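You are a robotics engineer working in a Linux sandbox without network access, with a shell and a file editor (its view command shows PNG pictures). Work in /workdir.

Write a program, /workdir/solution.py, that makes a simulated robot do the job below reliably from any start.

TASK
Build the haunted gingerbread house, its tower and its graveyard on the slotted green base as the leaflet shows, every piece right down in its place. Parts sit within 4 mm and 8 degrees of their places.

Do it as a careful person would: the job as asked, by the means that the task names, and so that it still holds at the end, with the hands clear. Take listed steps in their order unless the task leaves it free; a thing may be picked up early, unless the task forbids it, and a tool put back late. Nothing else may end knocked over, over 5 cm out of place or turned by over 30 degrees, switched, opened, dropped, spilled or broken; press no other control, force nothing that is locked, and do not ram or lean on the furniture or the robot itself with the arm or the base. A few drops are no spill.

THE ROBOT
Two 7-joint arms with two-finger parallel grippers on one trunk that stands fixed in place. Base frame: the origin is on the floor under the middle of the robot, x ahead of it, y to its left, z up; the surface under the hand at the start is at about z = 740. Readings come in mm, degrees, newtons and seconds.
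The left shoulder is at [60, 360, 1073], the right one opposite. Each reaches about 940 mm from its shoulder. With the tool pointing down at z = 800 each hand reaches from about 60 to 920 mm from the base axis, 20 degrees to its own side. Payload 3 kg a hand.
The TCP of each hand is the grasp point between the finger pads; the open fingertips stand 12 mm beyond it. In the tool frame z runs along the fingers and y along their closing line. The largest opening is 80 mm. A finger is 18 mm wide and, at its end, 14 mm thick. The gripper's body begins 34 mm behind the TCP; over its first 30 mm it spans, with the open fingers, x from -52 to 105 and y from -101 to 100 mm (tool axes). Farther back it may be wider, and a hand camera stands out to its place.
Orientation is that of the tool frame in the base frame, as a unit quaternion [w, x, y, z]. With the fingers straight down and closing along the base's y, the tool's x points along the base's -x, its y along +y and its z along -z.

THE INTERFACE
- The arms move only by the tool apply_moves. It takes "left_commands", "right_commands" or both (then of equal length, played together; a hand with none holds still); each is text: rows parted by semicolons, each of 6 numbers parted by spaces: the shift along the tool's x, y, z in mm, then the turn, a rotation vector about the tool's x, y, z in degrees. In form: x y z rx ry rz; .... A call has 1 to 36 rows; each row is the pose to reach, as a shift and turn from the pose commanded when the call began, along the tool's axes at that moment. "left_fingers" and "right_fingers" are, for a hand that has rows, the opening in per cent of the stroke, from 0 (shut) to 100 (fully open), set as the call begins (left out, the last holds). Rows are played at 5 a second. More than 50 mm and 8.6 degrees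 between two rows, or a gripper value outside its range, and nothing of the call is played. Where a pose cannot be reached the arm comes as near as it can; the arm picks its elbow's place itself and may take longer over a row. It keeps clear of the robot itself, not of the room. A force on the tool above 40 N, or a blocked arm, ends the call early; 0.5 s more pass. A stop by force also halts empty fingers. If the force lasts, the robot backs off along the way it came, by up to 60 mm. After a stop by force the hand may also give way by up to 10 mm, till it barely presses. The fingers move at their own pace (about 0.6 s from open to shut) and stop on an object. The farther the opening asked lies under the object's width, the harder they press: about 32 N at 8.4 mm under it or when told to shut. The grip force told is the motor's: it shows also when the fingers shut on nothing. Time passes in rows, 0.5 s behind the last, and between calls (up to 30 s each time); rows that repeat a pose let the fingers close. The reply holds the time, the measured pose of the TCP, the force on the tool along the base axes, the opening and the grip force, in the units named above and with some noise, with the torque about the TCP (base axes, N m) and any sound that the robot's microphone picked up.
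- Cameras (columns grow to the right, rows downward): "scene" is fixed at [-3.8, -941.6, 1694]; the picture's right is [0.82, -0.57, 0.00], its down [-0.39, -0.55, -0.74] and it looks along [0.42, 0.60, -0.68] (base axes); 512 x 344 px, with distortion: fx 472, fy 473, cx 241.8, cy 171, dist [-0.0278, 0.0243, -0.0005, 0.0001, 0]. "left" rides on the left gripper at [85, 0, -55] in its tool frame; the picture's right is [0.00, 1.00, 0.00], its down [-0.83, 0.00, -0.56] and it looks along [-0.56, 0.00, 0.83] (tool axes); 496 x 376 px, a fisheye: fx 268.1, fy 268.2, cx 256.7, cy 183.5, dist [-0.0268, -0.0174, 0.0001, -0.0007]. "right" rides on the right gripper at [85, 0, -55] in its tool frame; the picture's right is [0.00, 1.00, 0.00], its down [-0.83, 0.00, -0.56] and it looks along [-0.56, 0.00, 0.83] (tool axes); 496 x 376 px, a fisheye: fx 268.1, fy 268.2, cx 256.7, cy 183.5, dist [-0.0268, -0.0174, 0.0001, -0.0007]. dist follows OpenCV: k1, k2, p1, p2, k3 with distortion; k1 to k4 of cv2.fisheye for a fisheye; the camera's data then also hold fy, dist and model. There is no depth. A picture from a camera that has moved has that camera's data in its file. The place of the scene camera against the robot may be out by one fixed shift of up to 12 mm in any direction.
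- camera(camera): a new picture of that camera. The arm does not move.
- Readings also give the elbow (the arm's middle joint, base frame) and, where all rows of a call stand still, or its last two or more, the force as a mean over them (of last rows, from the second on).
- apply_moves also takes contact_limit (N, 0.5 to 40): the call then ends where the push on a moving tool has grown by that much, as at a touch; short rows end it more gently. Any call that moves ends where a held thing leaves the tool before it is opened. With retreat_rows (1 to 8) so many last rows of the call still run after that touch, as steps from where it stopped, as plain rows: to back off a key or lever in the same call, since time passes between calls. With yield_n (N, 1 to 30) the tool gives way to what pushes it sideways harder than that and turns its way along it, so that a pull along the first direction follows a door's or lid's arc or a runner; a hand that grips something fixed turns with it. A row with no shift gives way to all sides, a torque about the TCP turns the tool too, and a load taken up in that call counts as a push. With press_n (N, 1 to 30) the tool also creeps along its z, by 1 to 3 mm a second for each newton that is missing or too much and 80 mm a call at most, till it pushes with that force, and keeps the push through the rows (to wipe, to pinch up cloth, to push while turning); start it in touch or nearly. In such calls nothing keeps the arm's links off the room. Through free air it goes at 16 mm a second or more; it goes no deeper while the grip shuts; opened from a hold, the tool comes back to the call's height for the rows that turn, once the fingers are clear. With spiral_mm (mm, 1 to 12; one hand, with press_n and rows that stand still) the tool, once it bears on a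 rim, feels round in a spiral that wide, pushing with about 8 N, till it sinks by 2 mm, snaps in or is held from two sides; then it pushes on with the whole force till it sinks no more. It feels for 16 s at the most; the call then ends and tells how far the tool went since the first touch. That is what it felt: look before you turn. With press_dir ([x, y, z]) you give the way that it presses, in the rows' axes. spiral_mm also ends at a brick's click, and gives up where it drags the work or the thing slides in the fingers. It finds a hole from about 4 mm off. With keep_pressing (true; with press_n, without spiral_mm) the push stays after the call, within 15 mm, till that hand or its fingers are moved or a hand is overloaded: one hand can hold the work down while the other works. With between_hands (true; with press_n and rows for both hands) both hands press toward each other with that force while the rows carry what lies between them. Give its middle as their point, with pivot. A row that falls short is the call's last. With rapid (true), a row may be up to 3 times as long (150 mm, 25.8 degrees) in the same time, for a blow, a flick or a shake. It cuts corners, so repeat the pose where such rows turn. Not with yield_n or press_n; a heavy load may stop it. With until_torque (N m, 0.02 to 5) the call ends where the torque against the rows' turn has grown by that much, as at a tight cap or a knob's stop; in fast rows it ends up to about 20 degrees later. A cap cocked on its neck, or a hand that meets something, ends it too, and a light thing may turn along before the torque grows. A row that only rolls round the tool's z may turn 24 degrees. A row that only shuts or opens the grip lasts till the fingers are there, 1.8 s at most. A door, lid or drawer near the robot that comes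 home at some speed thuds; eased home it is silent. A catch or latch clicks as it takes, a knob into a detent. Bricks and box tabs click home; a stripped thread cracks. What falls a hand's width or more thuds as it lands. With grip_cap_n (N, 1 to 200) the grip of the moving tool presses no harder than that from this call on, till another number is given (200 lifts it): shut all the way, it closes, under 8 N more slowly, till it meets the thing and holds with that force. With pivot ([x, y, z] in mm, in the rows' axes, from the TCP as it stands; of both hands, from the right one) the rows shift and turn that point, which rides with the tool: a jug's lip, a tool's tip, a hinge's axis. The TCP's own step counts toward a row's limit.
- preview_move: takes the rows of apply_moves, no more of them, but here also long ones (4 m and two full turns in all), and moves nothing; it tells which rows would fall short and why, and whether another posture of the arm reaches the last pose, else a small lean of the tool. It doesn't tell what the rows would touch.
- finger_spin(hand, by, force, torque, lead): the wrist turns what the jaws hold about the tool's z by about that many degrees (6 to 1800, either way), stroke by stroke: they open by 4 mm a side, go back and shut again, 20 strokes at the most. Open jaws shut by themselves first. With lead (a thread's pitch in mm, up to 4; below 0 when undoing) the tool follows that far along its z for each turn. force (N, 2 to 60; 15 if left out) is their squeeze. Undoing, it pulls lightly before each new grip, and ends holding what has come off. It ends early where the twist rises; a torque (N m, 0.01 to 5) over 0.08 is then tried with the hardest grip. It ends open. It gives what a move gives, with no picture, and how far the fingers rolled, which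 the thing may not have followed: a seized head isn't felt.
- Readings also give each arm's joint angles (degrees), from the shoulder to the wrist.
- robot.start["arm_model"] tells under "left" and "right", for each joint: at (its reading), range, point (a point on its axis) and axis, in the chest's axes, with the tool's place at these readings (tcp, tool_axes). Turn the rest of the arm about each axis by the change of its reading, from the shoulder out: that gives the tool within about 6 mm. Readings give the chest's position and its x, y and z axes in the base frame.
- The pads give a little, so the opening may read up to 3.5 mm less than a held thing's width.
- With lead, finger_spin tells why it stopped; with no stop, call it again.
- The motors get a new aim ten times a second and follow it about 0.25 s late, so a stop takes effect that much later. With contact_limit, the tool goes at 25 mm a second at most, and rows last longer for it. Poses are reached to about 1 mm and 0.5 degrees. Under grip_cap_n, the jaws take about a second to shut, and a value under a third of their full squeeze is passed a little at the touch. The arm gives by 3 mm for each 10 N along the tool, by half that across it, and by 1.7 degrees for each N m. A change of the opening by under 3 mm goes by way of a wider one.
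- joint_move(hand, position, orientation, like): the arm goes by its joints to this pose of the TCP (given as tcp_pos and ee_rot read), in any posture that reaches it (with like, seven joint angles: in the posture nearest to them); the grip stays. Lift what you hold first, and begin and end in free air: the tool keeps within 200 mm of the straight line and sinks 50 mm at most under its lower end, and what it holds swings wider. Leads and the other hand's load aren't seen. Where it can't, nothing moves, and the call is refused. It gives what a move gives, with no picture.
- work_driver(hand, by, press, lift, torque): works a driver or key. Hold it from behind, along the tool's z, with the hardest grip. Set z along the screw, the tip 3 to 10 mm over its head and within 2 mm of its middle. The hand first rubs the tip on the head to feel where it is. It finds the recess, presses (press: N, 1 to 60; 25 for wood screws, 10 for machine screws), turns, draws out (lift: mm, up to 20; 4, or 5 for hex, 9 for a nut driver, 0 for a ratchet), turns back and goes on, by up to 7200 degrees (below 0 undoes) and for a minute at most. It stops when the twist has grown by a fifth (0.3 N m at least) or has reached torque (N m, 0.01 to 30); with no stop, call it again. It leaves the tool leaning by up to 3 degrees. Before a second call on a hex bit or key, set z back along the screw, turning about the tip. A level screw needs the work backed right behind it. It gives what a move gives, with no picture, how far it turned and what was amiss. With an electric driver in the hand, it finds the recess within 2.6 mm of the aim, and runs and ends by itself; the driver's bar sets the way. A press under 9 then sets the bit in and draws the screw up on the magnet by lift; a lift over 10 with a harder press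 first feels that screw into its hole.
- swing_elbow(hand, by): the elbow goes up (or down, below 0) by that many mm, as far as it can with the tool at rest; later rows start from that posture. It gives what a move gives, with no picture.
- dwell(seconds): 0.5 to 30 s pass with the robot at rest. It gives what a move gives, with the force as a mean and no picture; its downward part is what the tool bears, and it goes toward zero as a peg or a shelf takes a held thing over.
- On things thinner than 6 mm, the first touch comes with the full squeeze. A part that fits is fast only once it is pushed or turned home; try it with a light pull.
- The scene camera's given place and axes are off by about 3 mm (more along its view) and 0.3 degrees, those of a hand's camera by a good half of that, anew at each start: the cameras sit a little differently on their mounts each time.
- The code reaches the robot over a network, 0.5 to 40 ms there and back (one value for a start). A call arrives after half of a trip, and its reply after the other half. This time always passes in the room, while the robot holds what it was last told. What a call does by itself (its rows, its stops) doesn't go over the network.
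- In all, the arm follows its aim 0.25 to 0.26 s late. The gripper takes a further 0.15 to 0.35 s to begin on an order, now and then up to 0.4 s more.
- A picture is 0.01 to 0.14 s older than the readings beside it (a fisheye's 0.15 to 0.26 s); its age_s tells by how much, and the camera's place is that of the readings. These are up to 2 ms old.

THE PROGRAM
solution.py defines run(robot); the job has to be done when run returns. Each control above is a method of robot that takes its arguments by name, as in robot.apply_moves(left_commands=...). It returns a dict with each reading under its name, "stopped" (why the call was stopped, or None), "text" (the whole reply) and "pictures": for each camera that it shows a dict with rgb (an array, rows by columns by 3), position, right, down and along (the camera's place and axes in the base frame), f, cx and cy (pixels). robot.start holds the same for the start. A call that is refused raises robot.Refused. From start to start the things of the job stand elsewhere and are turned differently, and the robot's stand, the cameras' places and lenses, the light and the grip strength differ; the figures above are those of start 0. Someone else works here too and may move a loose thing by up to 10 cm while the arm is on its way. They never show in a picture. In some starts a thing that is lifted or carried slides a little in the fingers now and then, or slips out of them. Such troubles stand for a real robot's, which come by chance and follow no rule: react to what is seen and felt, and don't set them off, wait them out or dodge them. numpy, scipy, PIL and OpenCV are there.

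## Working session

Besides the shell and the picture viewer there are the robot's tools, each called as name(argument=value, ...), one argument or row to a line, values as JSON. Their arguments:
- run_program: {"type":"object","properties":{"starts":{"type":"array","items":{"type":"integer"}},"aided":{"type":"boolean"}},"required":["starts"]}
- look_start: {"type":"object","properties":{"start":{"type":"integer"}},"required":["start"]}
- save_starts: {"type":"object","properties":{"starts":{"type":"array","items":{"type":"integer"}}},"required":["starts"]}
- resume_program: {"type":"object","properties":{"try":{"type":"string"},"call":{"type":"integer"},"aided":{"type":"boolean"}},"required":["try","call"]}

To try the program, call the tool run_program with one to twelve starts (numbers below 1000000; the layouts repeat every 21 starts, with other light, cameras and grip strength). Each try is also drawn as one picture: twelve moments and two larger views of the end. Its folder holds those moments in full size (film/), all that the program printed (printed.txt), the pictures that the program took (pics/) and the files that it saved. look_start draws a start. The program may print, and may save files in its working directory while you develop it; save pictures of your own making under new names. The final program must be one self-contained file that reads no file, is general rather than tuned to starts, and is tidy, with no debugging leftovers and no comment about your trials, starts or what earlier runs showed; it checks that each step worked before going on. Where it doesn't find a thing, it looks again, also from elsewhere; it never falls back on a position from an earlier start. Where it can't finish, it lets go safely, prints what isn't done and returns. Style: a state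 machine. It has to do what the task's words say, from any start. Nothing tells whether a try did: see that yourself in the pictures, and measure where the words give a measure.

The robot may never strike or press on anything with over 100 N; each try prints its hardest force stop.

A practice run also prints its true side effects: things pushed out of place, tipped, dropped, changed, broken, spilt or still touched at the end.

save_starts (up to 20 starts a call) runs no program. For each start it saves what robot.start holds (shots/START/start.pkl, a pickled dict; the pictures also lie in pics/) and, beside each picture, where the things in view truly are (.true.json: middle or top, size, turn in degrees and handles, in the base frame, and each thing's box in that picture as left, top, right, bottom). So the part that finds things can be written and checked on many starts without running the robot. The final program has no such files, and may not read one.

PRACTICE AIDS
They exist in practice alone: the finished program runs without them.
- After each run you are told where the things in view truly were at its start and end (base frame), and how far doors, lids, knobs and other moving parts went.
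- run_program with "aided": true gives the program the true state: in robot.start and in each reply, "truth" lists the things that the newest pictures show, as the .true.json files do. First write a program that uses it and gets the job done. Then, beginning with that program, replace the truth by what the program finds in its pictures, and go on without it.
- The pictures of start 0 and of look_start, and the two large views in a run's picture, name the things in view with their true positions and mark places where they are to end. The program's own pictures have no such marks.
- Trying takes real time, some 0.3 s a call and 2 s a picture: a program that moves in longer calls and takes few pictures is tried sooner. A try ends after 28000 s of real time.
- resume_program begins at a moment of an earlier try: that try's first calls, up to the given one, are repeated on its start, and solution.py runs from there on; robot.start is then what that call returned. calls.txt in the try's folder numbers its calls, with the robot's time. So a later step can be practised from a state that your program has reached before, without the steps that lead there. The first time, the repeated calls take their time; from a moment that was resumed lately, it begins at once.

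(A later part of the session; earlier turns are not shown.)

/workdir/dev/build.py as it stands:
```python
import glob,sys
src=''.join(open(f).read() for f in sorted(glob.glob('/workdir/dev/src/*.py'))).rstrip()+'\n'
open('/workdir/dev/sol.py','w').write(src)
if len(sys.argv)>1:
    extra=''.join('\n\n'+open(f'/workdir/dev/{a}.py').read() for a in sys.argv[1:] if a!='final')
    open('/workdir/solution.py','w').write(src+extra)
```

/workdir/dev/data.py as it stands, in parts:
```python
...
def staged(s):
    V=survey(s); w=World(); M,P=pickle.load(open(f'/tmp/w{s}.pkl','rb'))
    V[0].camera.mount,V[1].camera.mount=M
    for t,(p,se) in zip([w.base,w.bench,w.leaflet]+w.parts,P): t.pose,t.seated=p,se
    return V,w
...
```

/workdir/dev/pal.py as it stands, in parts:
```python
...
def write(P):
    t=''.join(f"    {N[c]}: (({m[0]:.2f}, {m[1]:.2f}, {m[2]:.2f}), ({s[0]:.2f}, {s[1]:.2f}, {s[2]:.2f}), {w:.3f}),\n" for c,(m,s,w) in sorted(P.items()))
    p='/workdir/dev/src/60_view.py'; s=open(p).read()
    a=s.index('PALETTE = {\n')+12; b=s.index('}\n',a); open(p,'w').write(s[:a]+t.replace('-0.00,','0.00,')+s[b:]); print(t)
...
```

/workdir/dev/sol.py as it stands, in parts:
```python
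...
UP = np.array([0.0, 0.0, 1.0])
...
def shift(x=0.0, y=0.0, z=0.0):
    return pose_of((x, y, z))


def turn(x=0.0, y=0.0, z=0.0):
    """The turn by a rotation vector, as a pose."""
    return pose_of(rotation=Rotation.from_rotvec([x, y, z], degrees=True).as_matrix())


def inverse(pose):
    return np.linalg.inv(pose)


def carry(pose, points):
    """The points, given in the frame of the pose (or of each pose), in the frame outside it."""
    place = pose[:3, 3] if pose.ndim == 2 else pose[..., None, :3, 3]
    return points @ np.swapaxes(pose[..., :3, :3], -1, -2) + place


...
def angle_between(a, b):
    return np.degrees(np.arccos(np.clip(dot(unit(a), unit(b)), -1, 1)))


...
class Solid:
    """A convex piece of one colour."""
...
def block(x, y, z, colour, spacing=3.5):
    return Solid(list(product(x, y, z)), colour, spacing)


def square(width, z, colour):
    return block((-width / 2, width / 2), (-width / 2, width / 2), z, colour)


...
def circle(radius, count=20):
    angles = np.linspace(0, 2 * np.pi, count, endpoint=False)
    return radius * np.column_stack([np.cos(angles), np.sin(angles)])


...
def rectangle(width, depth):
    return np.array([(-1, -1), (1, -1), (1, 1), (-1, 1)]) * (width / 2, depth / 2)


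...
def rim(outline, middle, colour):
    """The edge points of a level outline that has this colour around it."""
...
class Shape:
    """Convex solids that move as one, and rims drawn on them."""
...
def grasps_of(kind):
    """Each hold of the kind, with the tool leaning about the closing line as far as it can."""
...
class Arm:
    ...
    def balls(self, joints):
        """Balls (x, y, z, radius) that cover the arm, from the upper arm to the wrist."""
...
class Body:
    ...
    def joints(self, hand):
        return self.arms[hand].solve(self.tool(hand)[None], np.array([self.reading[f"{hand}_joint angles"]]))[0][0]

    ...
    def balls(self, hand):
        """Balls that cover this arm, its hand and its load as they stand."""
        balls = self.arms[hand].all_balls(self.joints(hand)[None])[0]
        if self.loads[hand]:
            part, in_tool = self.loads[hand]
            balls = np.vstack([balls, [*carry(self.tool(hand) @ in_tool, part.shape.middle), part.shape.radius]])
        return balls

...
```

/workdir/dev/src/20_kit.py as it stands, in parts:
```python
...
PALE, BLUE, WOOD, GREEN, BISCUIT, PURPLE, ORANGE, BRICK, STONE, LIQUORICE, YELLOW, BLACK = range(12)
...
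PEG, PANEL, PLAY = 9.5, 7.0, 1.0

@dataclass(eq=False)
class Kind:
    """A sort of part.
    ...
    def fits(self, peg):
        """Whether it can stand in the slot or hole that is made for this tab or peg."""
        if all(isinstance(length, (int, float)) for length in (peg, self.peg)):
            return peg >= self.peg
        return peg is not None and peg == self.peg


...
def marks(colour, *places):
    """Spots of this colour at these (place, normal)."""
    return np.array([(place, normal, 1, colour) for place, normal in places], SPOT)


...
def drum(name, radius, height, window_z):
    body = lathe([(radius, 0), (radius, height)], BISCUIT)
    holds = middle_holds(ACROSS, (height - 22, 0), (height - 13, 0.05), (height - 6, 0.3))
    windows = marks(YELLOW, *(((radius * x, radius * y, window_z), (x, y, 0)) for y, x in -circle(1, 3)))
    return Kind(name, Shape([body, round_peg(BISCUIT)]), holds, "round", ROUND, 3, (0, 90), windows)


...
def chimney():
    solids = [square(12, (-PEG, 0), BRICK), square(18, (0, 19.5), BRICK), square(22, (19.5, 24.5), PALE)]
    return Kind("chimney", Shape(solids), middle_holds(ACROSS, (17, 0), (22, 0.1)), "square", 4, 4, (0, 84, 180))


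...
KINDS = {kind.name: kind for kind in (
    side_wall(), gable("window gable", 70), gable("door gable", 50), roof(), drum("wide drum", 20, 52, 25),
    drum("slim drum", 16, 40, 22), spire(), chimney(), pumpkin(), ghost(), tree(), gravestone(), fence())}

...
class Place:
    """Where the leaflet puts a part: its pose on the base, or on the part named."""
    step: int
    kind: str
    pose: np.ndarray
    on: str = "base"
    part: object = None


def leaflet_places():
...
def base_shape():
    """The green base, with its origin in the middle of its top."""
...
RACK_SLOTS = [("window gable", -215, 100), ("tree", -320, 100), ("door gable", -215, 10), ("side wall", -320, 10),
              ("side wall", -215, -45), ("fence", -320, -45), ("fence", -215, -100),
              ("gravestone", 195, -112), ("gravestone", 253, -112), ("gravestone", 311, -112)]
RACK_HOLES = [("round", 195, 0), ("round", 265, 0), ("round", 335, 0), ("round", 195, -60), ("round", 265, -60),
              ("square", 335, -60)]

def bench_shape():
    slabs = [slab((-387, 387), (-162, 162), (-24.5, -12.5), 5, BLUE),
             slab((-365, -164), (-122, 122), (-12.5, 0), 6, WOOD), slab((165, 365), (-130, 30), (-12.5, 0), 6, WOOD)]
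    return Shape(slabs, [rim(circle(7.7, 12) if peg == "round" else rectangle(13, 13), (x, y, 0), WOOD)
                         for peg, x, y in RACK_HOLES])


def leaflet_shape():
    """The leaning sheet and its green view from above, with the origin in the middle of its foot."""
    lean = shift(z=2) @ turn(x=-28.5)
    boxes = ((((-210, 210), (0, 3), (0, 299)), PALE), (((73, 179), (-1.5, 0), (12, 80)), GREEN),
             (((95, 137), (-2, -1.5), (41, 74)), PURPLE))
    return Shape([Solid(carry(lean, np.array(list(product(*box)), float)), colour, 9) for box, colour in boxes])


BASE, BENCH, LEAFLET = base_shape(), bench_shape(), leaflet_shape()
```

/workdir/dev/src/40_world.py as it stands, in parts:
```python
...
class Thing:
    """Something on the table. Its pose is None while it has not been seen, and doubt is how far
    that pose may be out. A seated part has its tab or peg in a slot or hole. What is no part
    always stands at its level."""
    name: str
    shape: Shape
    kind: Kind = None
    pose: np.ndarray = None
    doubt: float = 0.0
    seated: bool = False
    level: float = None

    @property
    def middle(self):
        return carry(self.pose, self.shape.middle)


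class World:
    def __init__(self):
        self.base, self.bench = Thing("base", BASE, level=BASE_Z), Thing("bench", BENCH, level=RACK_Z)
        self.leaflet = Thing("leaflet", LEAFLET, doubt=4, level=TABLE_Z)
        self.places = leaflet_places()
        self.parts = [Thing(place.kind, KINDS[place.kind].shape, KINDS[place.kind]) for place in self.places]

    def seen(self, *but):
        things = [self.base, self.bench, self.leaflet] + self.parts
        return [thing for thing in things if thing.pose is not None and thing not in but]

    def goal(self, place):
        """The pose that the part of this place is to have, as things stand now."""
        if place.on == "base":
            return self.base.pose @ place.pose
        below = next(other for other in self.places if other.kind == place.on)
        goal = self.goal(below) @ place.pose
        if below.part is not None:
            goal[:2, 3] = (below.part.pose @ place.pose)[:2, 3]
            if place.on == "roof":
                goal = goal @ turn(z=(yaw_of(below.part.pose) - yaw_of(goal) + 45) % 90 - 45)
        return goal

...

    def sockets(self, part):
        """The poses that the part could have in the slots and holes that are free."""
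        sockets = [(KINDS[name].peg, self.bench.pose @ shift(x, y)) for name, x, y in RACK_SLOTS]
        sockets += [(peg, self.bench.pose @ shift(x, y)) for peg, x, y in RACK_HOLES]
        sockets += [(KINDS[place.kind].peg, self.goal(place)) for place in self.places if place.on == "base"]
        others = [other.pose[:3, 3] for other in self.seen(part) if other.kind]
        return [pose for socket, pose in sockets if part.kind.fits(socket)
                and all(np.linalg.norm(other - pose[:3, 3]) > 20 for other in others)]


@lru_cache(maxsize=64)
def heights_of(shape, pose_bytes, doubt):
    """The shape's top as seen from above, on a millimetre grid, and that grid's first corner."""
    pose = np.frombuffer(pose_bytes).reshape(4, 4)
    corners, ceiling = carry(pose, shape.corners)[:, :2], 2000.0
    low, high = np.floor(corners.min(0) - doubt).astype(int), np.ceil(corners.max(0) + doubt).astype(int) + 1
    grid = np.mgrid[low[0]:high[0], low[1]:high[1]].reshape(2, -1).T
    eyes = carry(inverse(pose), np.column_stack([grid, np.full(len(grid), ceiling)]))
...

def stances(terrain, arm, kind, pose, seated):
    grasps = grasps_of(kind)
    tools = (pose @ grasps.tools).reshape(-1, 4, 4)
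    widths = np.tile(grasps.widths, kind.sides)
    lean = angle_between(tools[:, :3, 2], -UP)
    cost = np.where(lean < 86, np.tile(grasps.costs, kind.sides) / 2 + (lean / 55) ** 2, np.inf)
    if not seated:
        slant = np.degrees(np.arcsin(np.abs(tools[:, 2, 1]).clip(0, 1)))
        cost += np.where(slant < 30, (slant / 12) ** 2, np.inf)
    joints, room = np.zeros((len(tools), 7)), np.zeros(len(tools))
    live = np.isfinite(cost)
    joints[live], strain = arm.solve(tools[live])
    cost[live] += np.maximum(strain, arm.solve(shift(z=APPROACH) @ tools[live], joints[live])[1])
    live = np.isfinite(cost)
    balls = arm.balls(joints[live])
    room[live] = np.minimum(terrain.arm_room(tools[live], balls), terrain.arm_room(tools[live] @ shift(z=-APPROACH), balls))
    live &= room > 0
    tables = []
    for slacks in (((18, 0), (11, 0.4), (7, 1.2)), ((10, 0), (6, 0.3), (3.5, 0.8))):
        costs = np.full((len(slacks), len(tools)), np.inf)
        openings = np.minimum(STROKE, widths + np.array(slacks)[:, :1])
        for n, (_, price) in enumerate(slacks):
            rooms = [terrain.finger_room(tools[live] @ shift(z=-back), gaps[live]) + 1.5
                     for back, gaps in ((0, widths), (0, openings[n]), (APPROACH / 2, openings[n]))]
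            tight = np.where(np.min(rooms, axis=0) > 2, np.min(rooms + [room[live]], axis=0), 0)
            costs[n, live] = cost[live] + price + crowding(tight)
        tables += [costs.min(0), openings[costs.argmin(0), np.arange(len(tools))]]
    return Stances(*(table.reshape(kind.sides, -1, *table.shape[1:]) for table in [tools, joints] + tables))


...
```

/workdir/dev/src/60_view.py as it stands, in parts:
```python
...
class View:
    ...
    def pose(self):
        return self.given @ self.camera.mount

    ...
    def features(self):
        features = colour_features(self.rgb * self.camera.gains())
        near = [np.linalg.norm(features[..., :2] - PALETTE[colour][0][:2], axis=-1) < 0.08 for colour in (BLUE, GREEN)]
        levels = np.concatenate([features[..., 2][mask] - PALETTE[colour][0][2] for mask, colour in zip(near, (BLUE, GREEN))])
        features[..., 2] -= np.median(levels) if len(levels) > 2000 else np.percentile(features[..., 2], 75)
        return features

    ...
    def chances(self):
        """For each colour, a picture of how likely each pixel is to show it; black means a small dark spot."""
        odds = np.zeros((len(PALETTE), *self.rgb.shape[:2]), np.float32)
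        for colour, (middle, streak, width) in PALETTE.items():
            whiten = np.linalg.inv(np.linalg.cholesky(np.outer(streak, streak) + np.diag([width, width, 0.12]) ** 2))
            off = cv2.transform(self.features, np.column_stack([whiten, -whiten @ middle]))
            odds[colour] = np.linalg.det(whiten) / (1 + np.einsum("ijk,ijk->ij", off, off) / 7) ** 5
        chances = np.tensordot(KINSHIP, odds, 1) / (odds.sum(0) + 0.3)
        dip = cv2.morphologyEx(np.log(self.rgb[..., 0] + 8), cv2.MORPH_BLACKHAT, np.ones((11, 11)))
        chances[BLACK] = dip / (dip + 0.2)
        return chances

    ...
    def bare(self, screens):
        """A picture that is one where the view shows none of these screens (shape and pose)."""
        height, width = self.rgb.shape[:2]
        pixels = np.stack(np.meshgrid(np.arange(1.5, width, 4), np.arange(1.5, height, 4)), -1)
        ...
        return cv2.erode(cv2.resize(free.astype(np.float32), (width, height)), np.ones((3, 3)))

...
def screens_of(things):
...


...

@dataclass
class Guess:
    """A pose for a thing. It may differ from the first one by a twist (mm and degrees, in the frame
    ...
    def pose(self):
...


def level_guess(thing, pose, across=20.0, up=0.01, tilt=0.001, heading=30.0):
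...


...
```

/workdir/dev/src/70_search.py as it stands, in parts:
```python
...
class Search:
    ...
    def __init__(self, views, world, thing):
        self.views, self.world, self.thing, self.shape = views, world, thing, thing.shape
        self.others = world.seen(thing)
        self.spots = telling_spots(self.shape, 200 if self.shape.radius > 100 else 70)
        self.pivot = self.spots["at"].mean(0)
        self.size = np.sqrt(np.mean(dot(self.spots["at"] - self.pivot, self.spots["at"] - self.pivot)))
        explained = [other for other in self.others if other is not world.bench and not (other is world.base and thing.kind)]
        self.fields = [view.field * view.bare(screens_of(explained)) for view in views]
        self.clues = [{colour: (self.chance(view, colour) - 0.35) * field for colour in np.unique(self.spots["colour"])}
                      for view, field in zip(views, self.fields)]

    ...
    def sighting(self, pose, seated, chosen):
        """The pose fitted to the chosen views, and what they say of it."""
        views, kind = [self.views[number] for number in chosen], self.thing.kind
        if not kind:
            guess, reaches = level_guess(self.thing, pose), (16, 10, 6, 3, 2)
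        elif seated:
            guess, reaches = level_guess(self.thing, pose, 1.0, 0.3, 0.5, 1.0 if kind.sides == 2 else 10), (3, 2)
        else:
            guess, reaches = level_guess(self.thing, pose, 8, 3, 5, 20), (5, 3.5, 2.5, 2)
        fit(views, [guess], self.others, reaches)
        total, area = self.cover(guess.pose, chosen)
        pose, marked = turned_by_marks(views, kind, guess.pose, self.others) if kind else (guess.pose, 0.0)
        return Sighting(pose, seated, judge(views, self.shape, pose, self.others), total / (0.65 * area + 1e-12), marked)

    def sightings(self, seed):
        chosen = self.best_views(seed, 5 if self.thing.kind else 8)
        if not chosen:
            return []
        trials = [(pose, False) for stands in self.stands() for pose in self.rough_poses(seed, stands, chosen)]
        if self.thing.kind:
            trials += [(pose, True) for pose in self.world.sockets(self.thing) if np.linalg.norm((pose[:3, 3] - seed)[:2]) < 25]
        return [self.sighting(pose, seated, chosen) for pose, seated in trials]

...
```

View /workdir/dev/a.png

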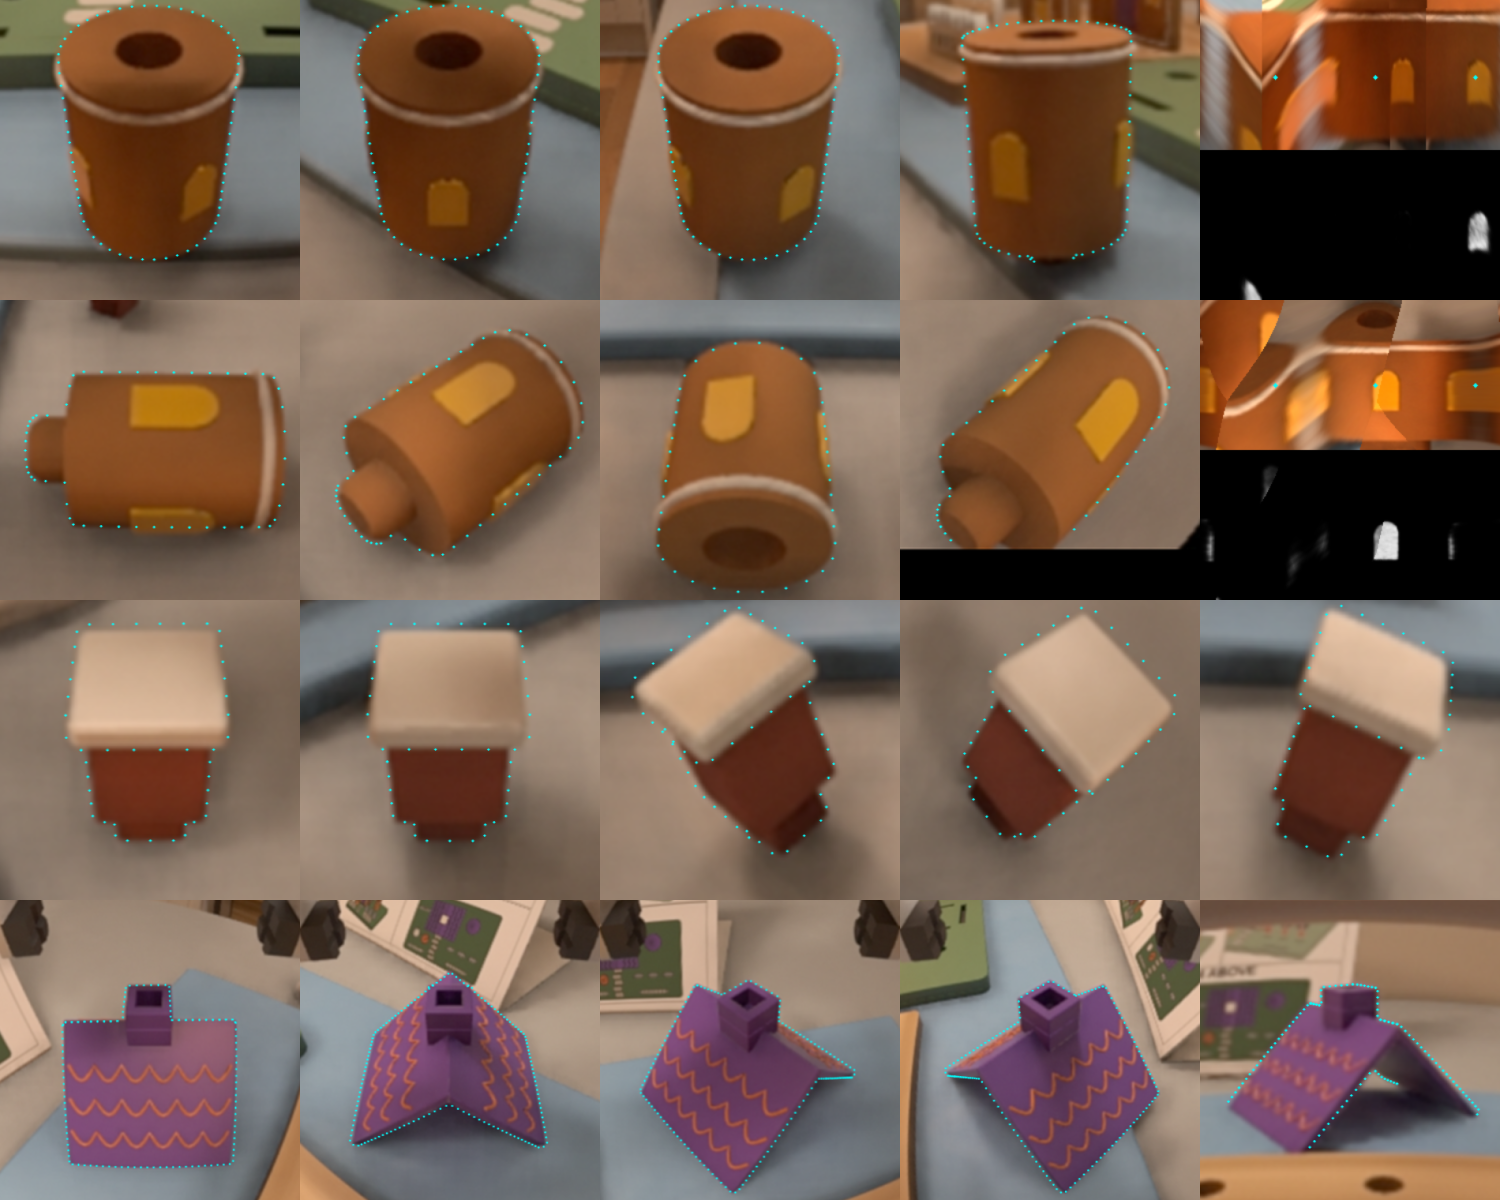

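```bash
cd /workdir && export OMP_NUM_THREADS=1 OPENBLAS_NUM_THREADS=1 && python3 - <<'E'
p='dev/src/20_kit.py'; s=open(p).read()
s=s.replace('''    windows = marks(YELLOW, *(((radius * x, radius * y, window_z), (x, y, 0)) for y, x in -circle(1, 3)))
''','''    normals = [-turn(z=heading + 57 * aside / radius)[:3, 1] for heading in (0, 120, 240) for aside in range(-4, 5, 2)]
    windows = marks(YELLOW, *((radius * normal + window_z * UP, normal) for normal in normals))
''').replace('20, 52, 25)','20, 52, 22)').replace('16, 40, 22)','16, 40, 19)')
s=s.replace('''    solids = [square(12, (-PEG, 0), BRICK), square(18, (0, 19.5), BRICK), square(22, (19.5, 24.5), PALE)]
''','''    cap = [(x, y, z) for width, z in ((21.6, 19.7), (21.6, 23), (19.6, 24.5)) for x, y in rectangle(width, width)]
    solids = [square(12, (-PEG, 0), BRICK), square(18, (0, 19.7), BRICK), Solid(cap, PALE)]
''')
s=s.replace('''    """Where the leaflet puts a part: its pose on the base, or on the part named."""
    step: int
''','''    """Where a part may be put: its pose on the base, on the bench or on the part named. The leaflet's
    places have the number of their step and, once it is there, their part."""
    step: int
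''').replace("@dataclass\nclass Place:","@dataclass(eq=False)\nclass Place:")
s=s.replace("BASE, BENCH, LEAFLET = base_shape(), bench_shape(), leaflet_shape()","BASE, BENCH, LEAFLET = base_shape(), bench_shape(), leaflet_shape()\nPATH = Shape([block((-39, -11), (-86, -14), (0, 0.6), PALE, 100)])")
s=s.replace('''RACK_HOLES = [("round", 195, 0), ("round", 265, 0), ("round", 335, 0), ("round", 195, -60), ("round", 265, -60),
              ("square", 335, -60)]''','''RACK_HOLES = [("wide drum", 195, 0), ("slim drum", 265, 0), ("spire", 335, 0), ("pumpkin", 195, -60), ("ghost", 265, -60),
              ("chimney", 335, -60)]''')
s=s.replace('''rim(circle(7.7, 12) if peg == "round" else rectangle(13, 13), (x, y, 0), WOOD)
                         for peg, x, y in RACK_HOLES])''','''rim(rectangle(13, 13) if name == "chimney" else circle(7.7, 12), (x, y, 0), WOOD)
                         for name, x, y in RACK_HOLES])''')
open(p,'w').write(s)

p='dev/src/60_view.py'; s=open(p).read()
s=s.replace('''        chances[BLACK] = dip / (dip + 0.2)
''','''        redness, blueness = self.features[..., 0], self.features[..., 1]
        chances[BLACK] = dip / (dip + 0.2)
        chances[YELLOW] = np.clip((-blueness / np.maximum(redness - blueness, 0.9) - 0.4) / 0.2, 0, 1)
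''')
s=s.replace('''black means a small dark spot."""''','''black means a small dark spot,
        yellow a hue that is yellower than biscuit."""''')
open(p,'w').write(s)

p='dev/src/40_world.py'; s=open(p).read()
s=s.replace('''    level: float = None
''','''    level: float = None
    faced: bool = False
''').replace('''slot or hole. What is no part
    always stands at its level."""''','''slot or hole; a faced one has had
    its marks seen. What is no part always stands at its level."""''')
s=s.replace('''        self.places = leaflet_places()
''','''        self.places = leaflet_places()
        self.racks = [Place(0, name, shift(x, y), "bench") for name, x, y in RACK_SLOTS + RACK_HOLES]
''')
s=s.replace('''    def goal(self, place):
        """The pose that the part of this place is to have, as things stand now."""
        if place.on == "base":
            return self.base.pose @ place.pose
''','''    def ground(self, place):
        """The base or the bench, whichever bears this place."""
        return self.bench if place.on == "bench" else self.base

    def goal(self, place):
        """The pose that the part of this place is to have, as things stand now."""
        if place.on in ("base", "bench"):
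            return self.ground(place).pose @ place.pose
''')
a=s.index('    def sockets(self'); b=s.index('@lru_cache(maxsize=64)\ndef heights_of')
s=s[:a]+'''    def sockets(self, part):
        """The free slots and holes of the racks and the base in which the part can stand."""
        others = [other.pose[:3, 3] for other in self.seen(part) if other.kind]
        return [place for place in self.racks + self.places
                if place.on in ("base", "bench") and part.kind.fits(KINDS[place.kind].peg)
                and all(np.linalg.norm(other - self.goal(place)[:3, 3]) > 20 for other in others)]

    def put_ground(self, ground, pose):
        """Gives the base or the bench a new pose; what is seated on it goes along."""
        for part in self.seen():
            over_base = (np.abs(carry(inverse(self.base.pose), part.pose[:3, 3])[:2]) < BASE.corners.max(0)[:2]).all()
            if part.seated and over_base == (ground is self.base):
                part.pose = pose @ inverse(ground.pose) @ part.pose
        ground.pose = pose


'''+s[b:]
s=s.replace('''def stances(terrain, arm, kind, pose, seated):
    grasps = grasps_of(kind)
    tools = (pose @ grasps.tools).reshape(-1, 4, 4)
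    widths = np.tile(grasps.widths, kind.sides)
''','''def stances(terrain, arm, grasps, pose, seated):
    tools, sides = (pose @ grasps.tools).reshape(-1, 4, 4), len(grasps.tools)
    widths = np.tile(grasps.widths, sides)
''').replace("np.tile(grasps.costs, kind.sides)","np.tile(grasps.costs, sides)").replace("table.reshape(kind.sides, -1,","table.reshape(sides, -1,")
s=s.replace("    live = np.isfinite(cost)\n    balls = arm.balls(joints[live])\n","    live = np.isfinite(cost)\n    balls = arm.balls(joints[live])\n")
open(p,'w').write(s)

p='dev/src/70_search.py'; s=open(p).read()
s=s.replace('''            trials += [(pose, True) for pose in self.world.sockets(self.thing) if np.linalg.norm((pose[:3, 3] - seed)[:2]) < 25]
''','''            sockets = map(self.world.goal, self.world.sockets(self.thing))
            trials += [(pose, True) for pose in sockets if np.linalg.norm((pose[:3, 3] - seed)[:2]) < 25]
''')
s=s.replace('''        self.fields = [view.field * view.bare(screens_of(explained)) for view in views]
''','''        screens = screens_of(explained) + ([(PATH, world.base.pose)] if thing.kind and not thing.seated else [])
        self.fields = [view.field * view.bare(screens) for view in views]
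''')
s=s.replace('''        else:
            guess, reaches = level_guess(self.thing, pose, 8, 3, 5, 20), (5, 3.5, 2.5, 2)
''','''        elif kind.peg and angle_between(pose[:3, 2], UP) < 3:
            guess, reaches = level_guess(self.thing, pose, 8, 0.4, 0.3, 20), (5, 3.5, 2.5, 2)
        else:
            guess, reaches = level_guess(self.thing, pose, 8, 2, 4, 20), (5, 3.5, 2.5, 2)
''')
open(p,'w').write(s)
E
python3 dev/build.py; cd dev
(python3 s3.py 43 53 a.png > /tmp/o1 2>&1 & python3 s3.py 53 64 b.png > /tmp/o2 2>&1; wait); cat /tmp/o1 /tmp/o2 | cut -d'|' -f3,4,5,6,8
```

```text
 spir 1 t0 w88 | wide 1 t91 w117m59/30 | slim 1 t0 w77m4/12 | chim 1 t0 w80/33 | ghos  t0 w82m16/55
 spir 3 t0 w87/60 | wide 2 t0 w78m32/34 | slim 5 t85 w105m47/22 | chim 1 t0 w66/29 | ghos  t0 w94m10/51
 spir 2 t0 w96/67 | wide 2 t0 w106m36/45 | slim 5 t91 w102m53/14 | chim 2 t0 w93/33 | ghos  t98 w80m7/44
 spir 1 t0 w89/68 | wide 1 t0 w76m10/27 | slim 1 t0 w68m17/11 | chim 3 t0 w67/16 | ghos  t0 w75m25/48
 spir 3 t32 w89/38 | wide 1 t0 w88m31/26 | slim 2 t0 w86m22/6 | chim 1 t0 w66/30 | ghos  t0 w70m8/55
 spir 1 t33 w100 | wide 1 t0 w88m15/29 | slim 1 t0 w91m42/19 | chim 2 t0 w69/31 | ghos  t0 w85m11/64
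 spir 0 t0 w100/85 | wide 3 t0 w85m20/28 | slim 1 t0 w81m9/16 | chim 0 t0 w74/22 | ghos  t0 w88m29/62
 spir 1 t0 w84/64 | wide 1 t0 w109m17/36 | slim 1 t0 w93m28/6 | chim 1 t0 w87/32 | ghos  t99 w82m25/71
 spir 2 t0 w88/55 | wide 1 t0 w95m32/23 | slim 1 t0 w77m16/7 | chim 0 t0 w86/29 | ghos  t0 w85m0/51
 spir 1 t0 w81 | wide 1 t0 w92m13/37 | slim 1 t0 w87m20/18 | chim 2 t0 w75/20 | ghos  t0 w82m-5/49
 spir 1 t0 w83 | wide 2 t0 w85m13/28 | slim 2 t0 w85m24/9 | chim 3 t0 w76/17 | ghos  t0 w77m4/42
 spir 3 t114 w91/69 | wide 1 t0 w83m18/32 | slim 2 t0 w92m37/16 | chim 1 t0 w82/20 | ghos  t0 w102m20/55
 spir 3 t117 w103/78 | wide 3 t0 w106m23/33 | slim 3 t91 w93m51/9 | chim 3 t0 w72/30 | ghos  t0 w64m4/59
 spir 3 t117 w100/81 | wide 2 t0 w94m30/32 | slim 2 t0 w101m24/15 | chim 2 t0 w89/31 | ghos  t0 w77m21/56
 spir 2 t0 w100/55 | wide 1 t0 w93m21/35 | slim 2 t97 w109m54/21 | chim 0 t0 w88/19 | ghos  t0 w102m0/63
 spir 11 t26 w76 | wide 1 t0 w75m9/47 | slim 5 t90 w90m57/14 | chim 7 t85 w58/18 | ghos  t98 w61m0/46
 spir 4 t114 w103/81 | wide 1 t0 w91m6/30 | slim 1 t0 w90m19/15 | chim 1 t0 w85/32 | ghos  t0 w93m2/52
 spir 2 t115 w95/74 | wide 2 t0 w96m28/38 | slim 2 t91 w98m52/19 | chim 2 t87 w66/31 | ghos  t0 w97m-2/49
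 spir 2 t0 w90/72 | wide 2 t89 w113m45/36 | slim 1 t0 w94m17/13 | chim 1 t0 w88/29 | ghos  t0S w106m29/48
 spir 7 t26 w79 | wide 2 t0 w96m25/31 | slim 1 t0 w76m25/8 | chim 1 t0 w75/27 | ghos  t0 w59m0/46
 spir 1 t0 w101 | wide 1 t0 w99m31/26 | slim 3 t95 w117m44/24 | chim 1 t0 w99/29 | ghos  t99 w78m0/60
```

```bash
cd /workdir; ls dev dev/src; wc -l dev/src/*; cat dev/build.py
```

```text
dev:
a.png
b.png
basemap.py
build.py
c.png
c1.py
c2.py
cam.py
col1.py
col2.py
data.py
e1.py
feas.py
held.py
lay.py
lay2.py
leaf.py
mv.py
pal.py
s1.py
s2.py
s3.py
sheet.py
sheet_left0.png
sheet_left1.png
sheet_right0.png
sheet_right1.png
sheet_scene0.png
sheet_scene1.png
sol.py
src
t.py
tw.py
v1.py
v2.py
x1.py
x2.py

dev/src:
10_geom.py
20_kit.py
30_arm.py
40_world.py
50_body.py
60_view.py
70_search.py
  218 dev/src/10_geom.py
  214 dev/src/20_kit.py
  165 dev/src/30_arm.py
  197 dev/src/40_world.py
  173 dev/src/50_body.py
  345 dev/src/60_view.py
  182 dev/src/70_search.py
 1494 total
import glob,sys
src=''.join(open(f).read() for f in sorted(glob.glob('/workdir/dev/src/*.py'))).rstrip()+'\n'
open('/workdir/dev/sol.py','w').write(src)
if len(sys.argv)>1:
    extra=''.join('\n\n'+open(f'/workdir/dev/{a}.py').read() for a in sys.argv[1:] if a!='final')
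    open('/workdir/solution.py','w').write(src+extra)
```

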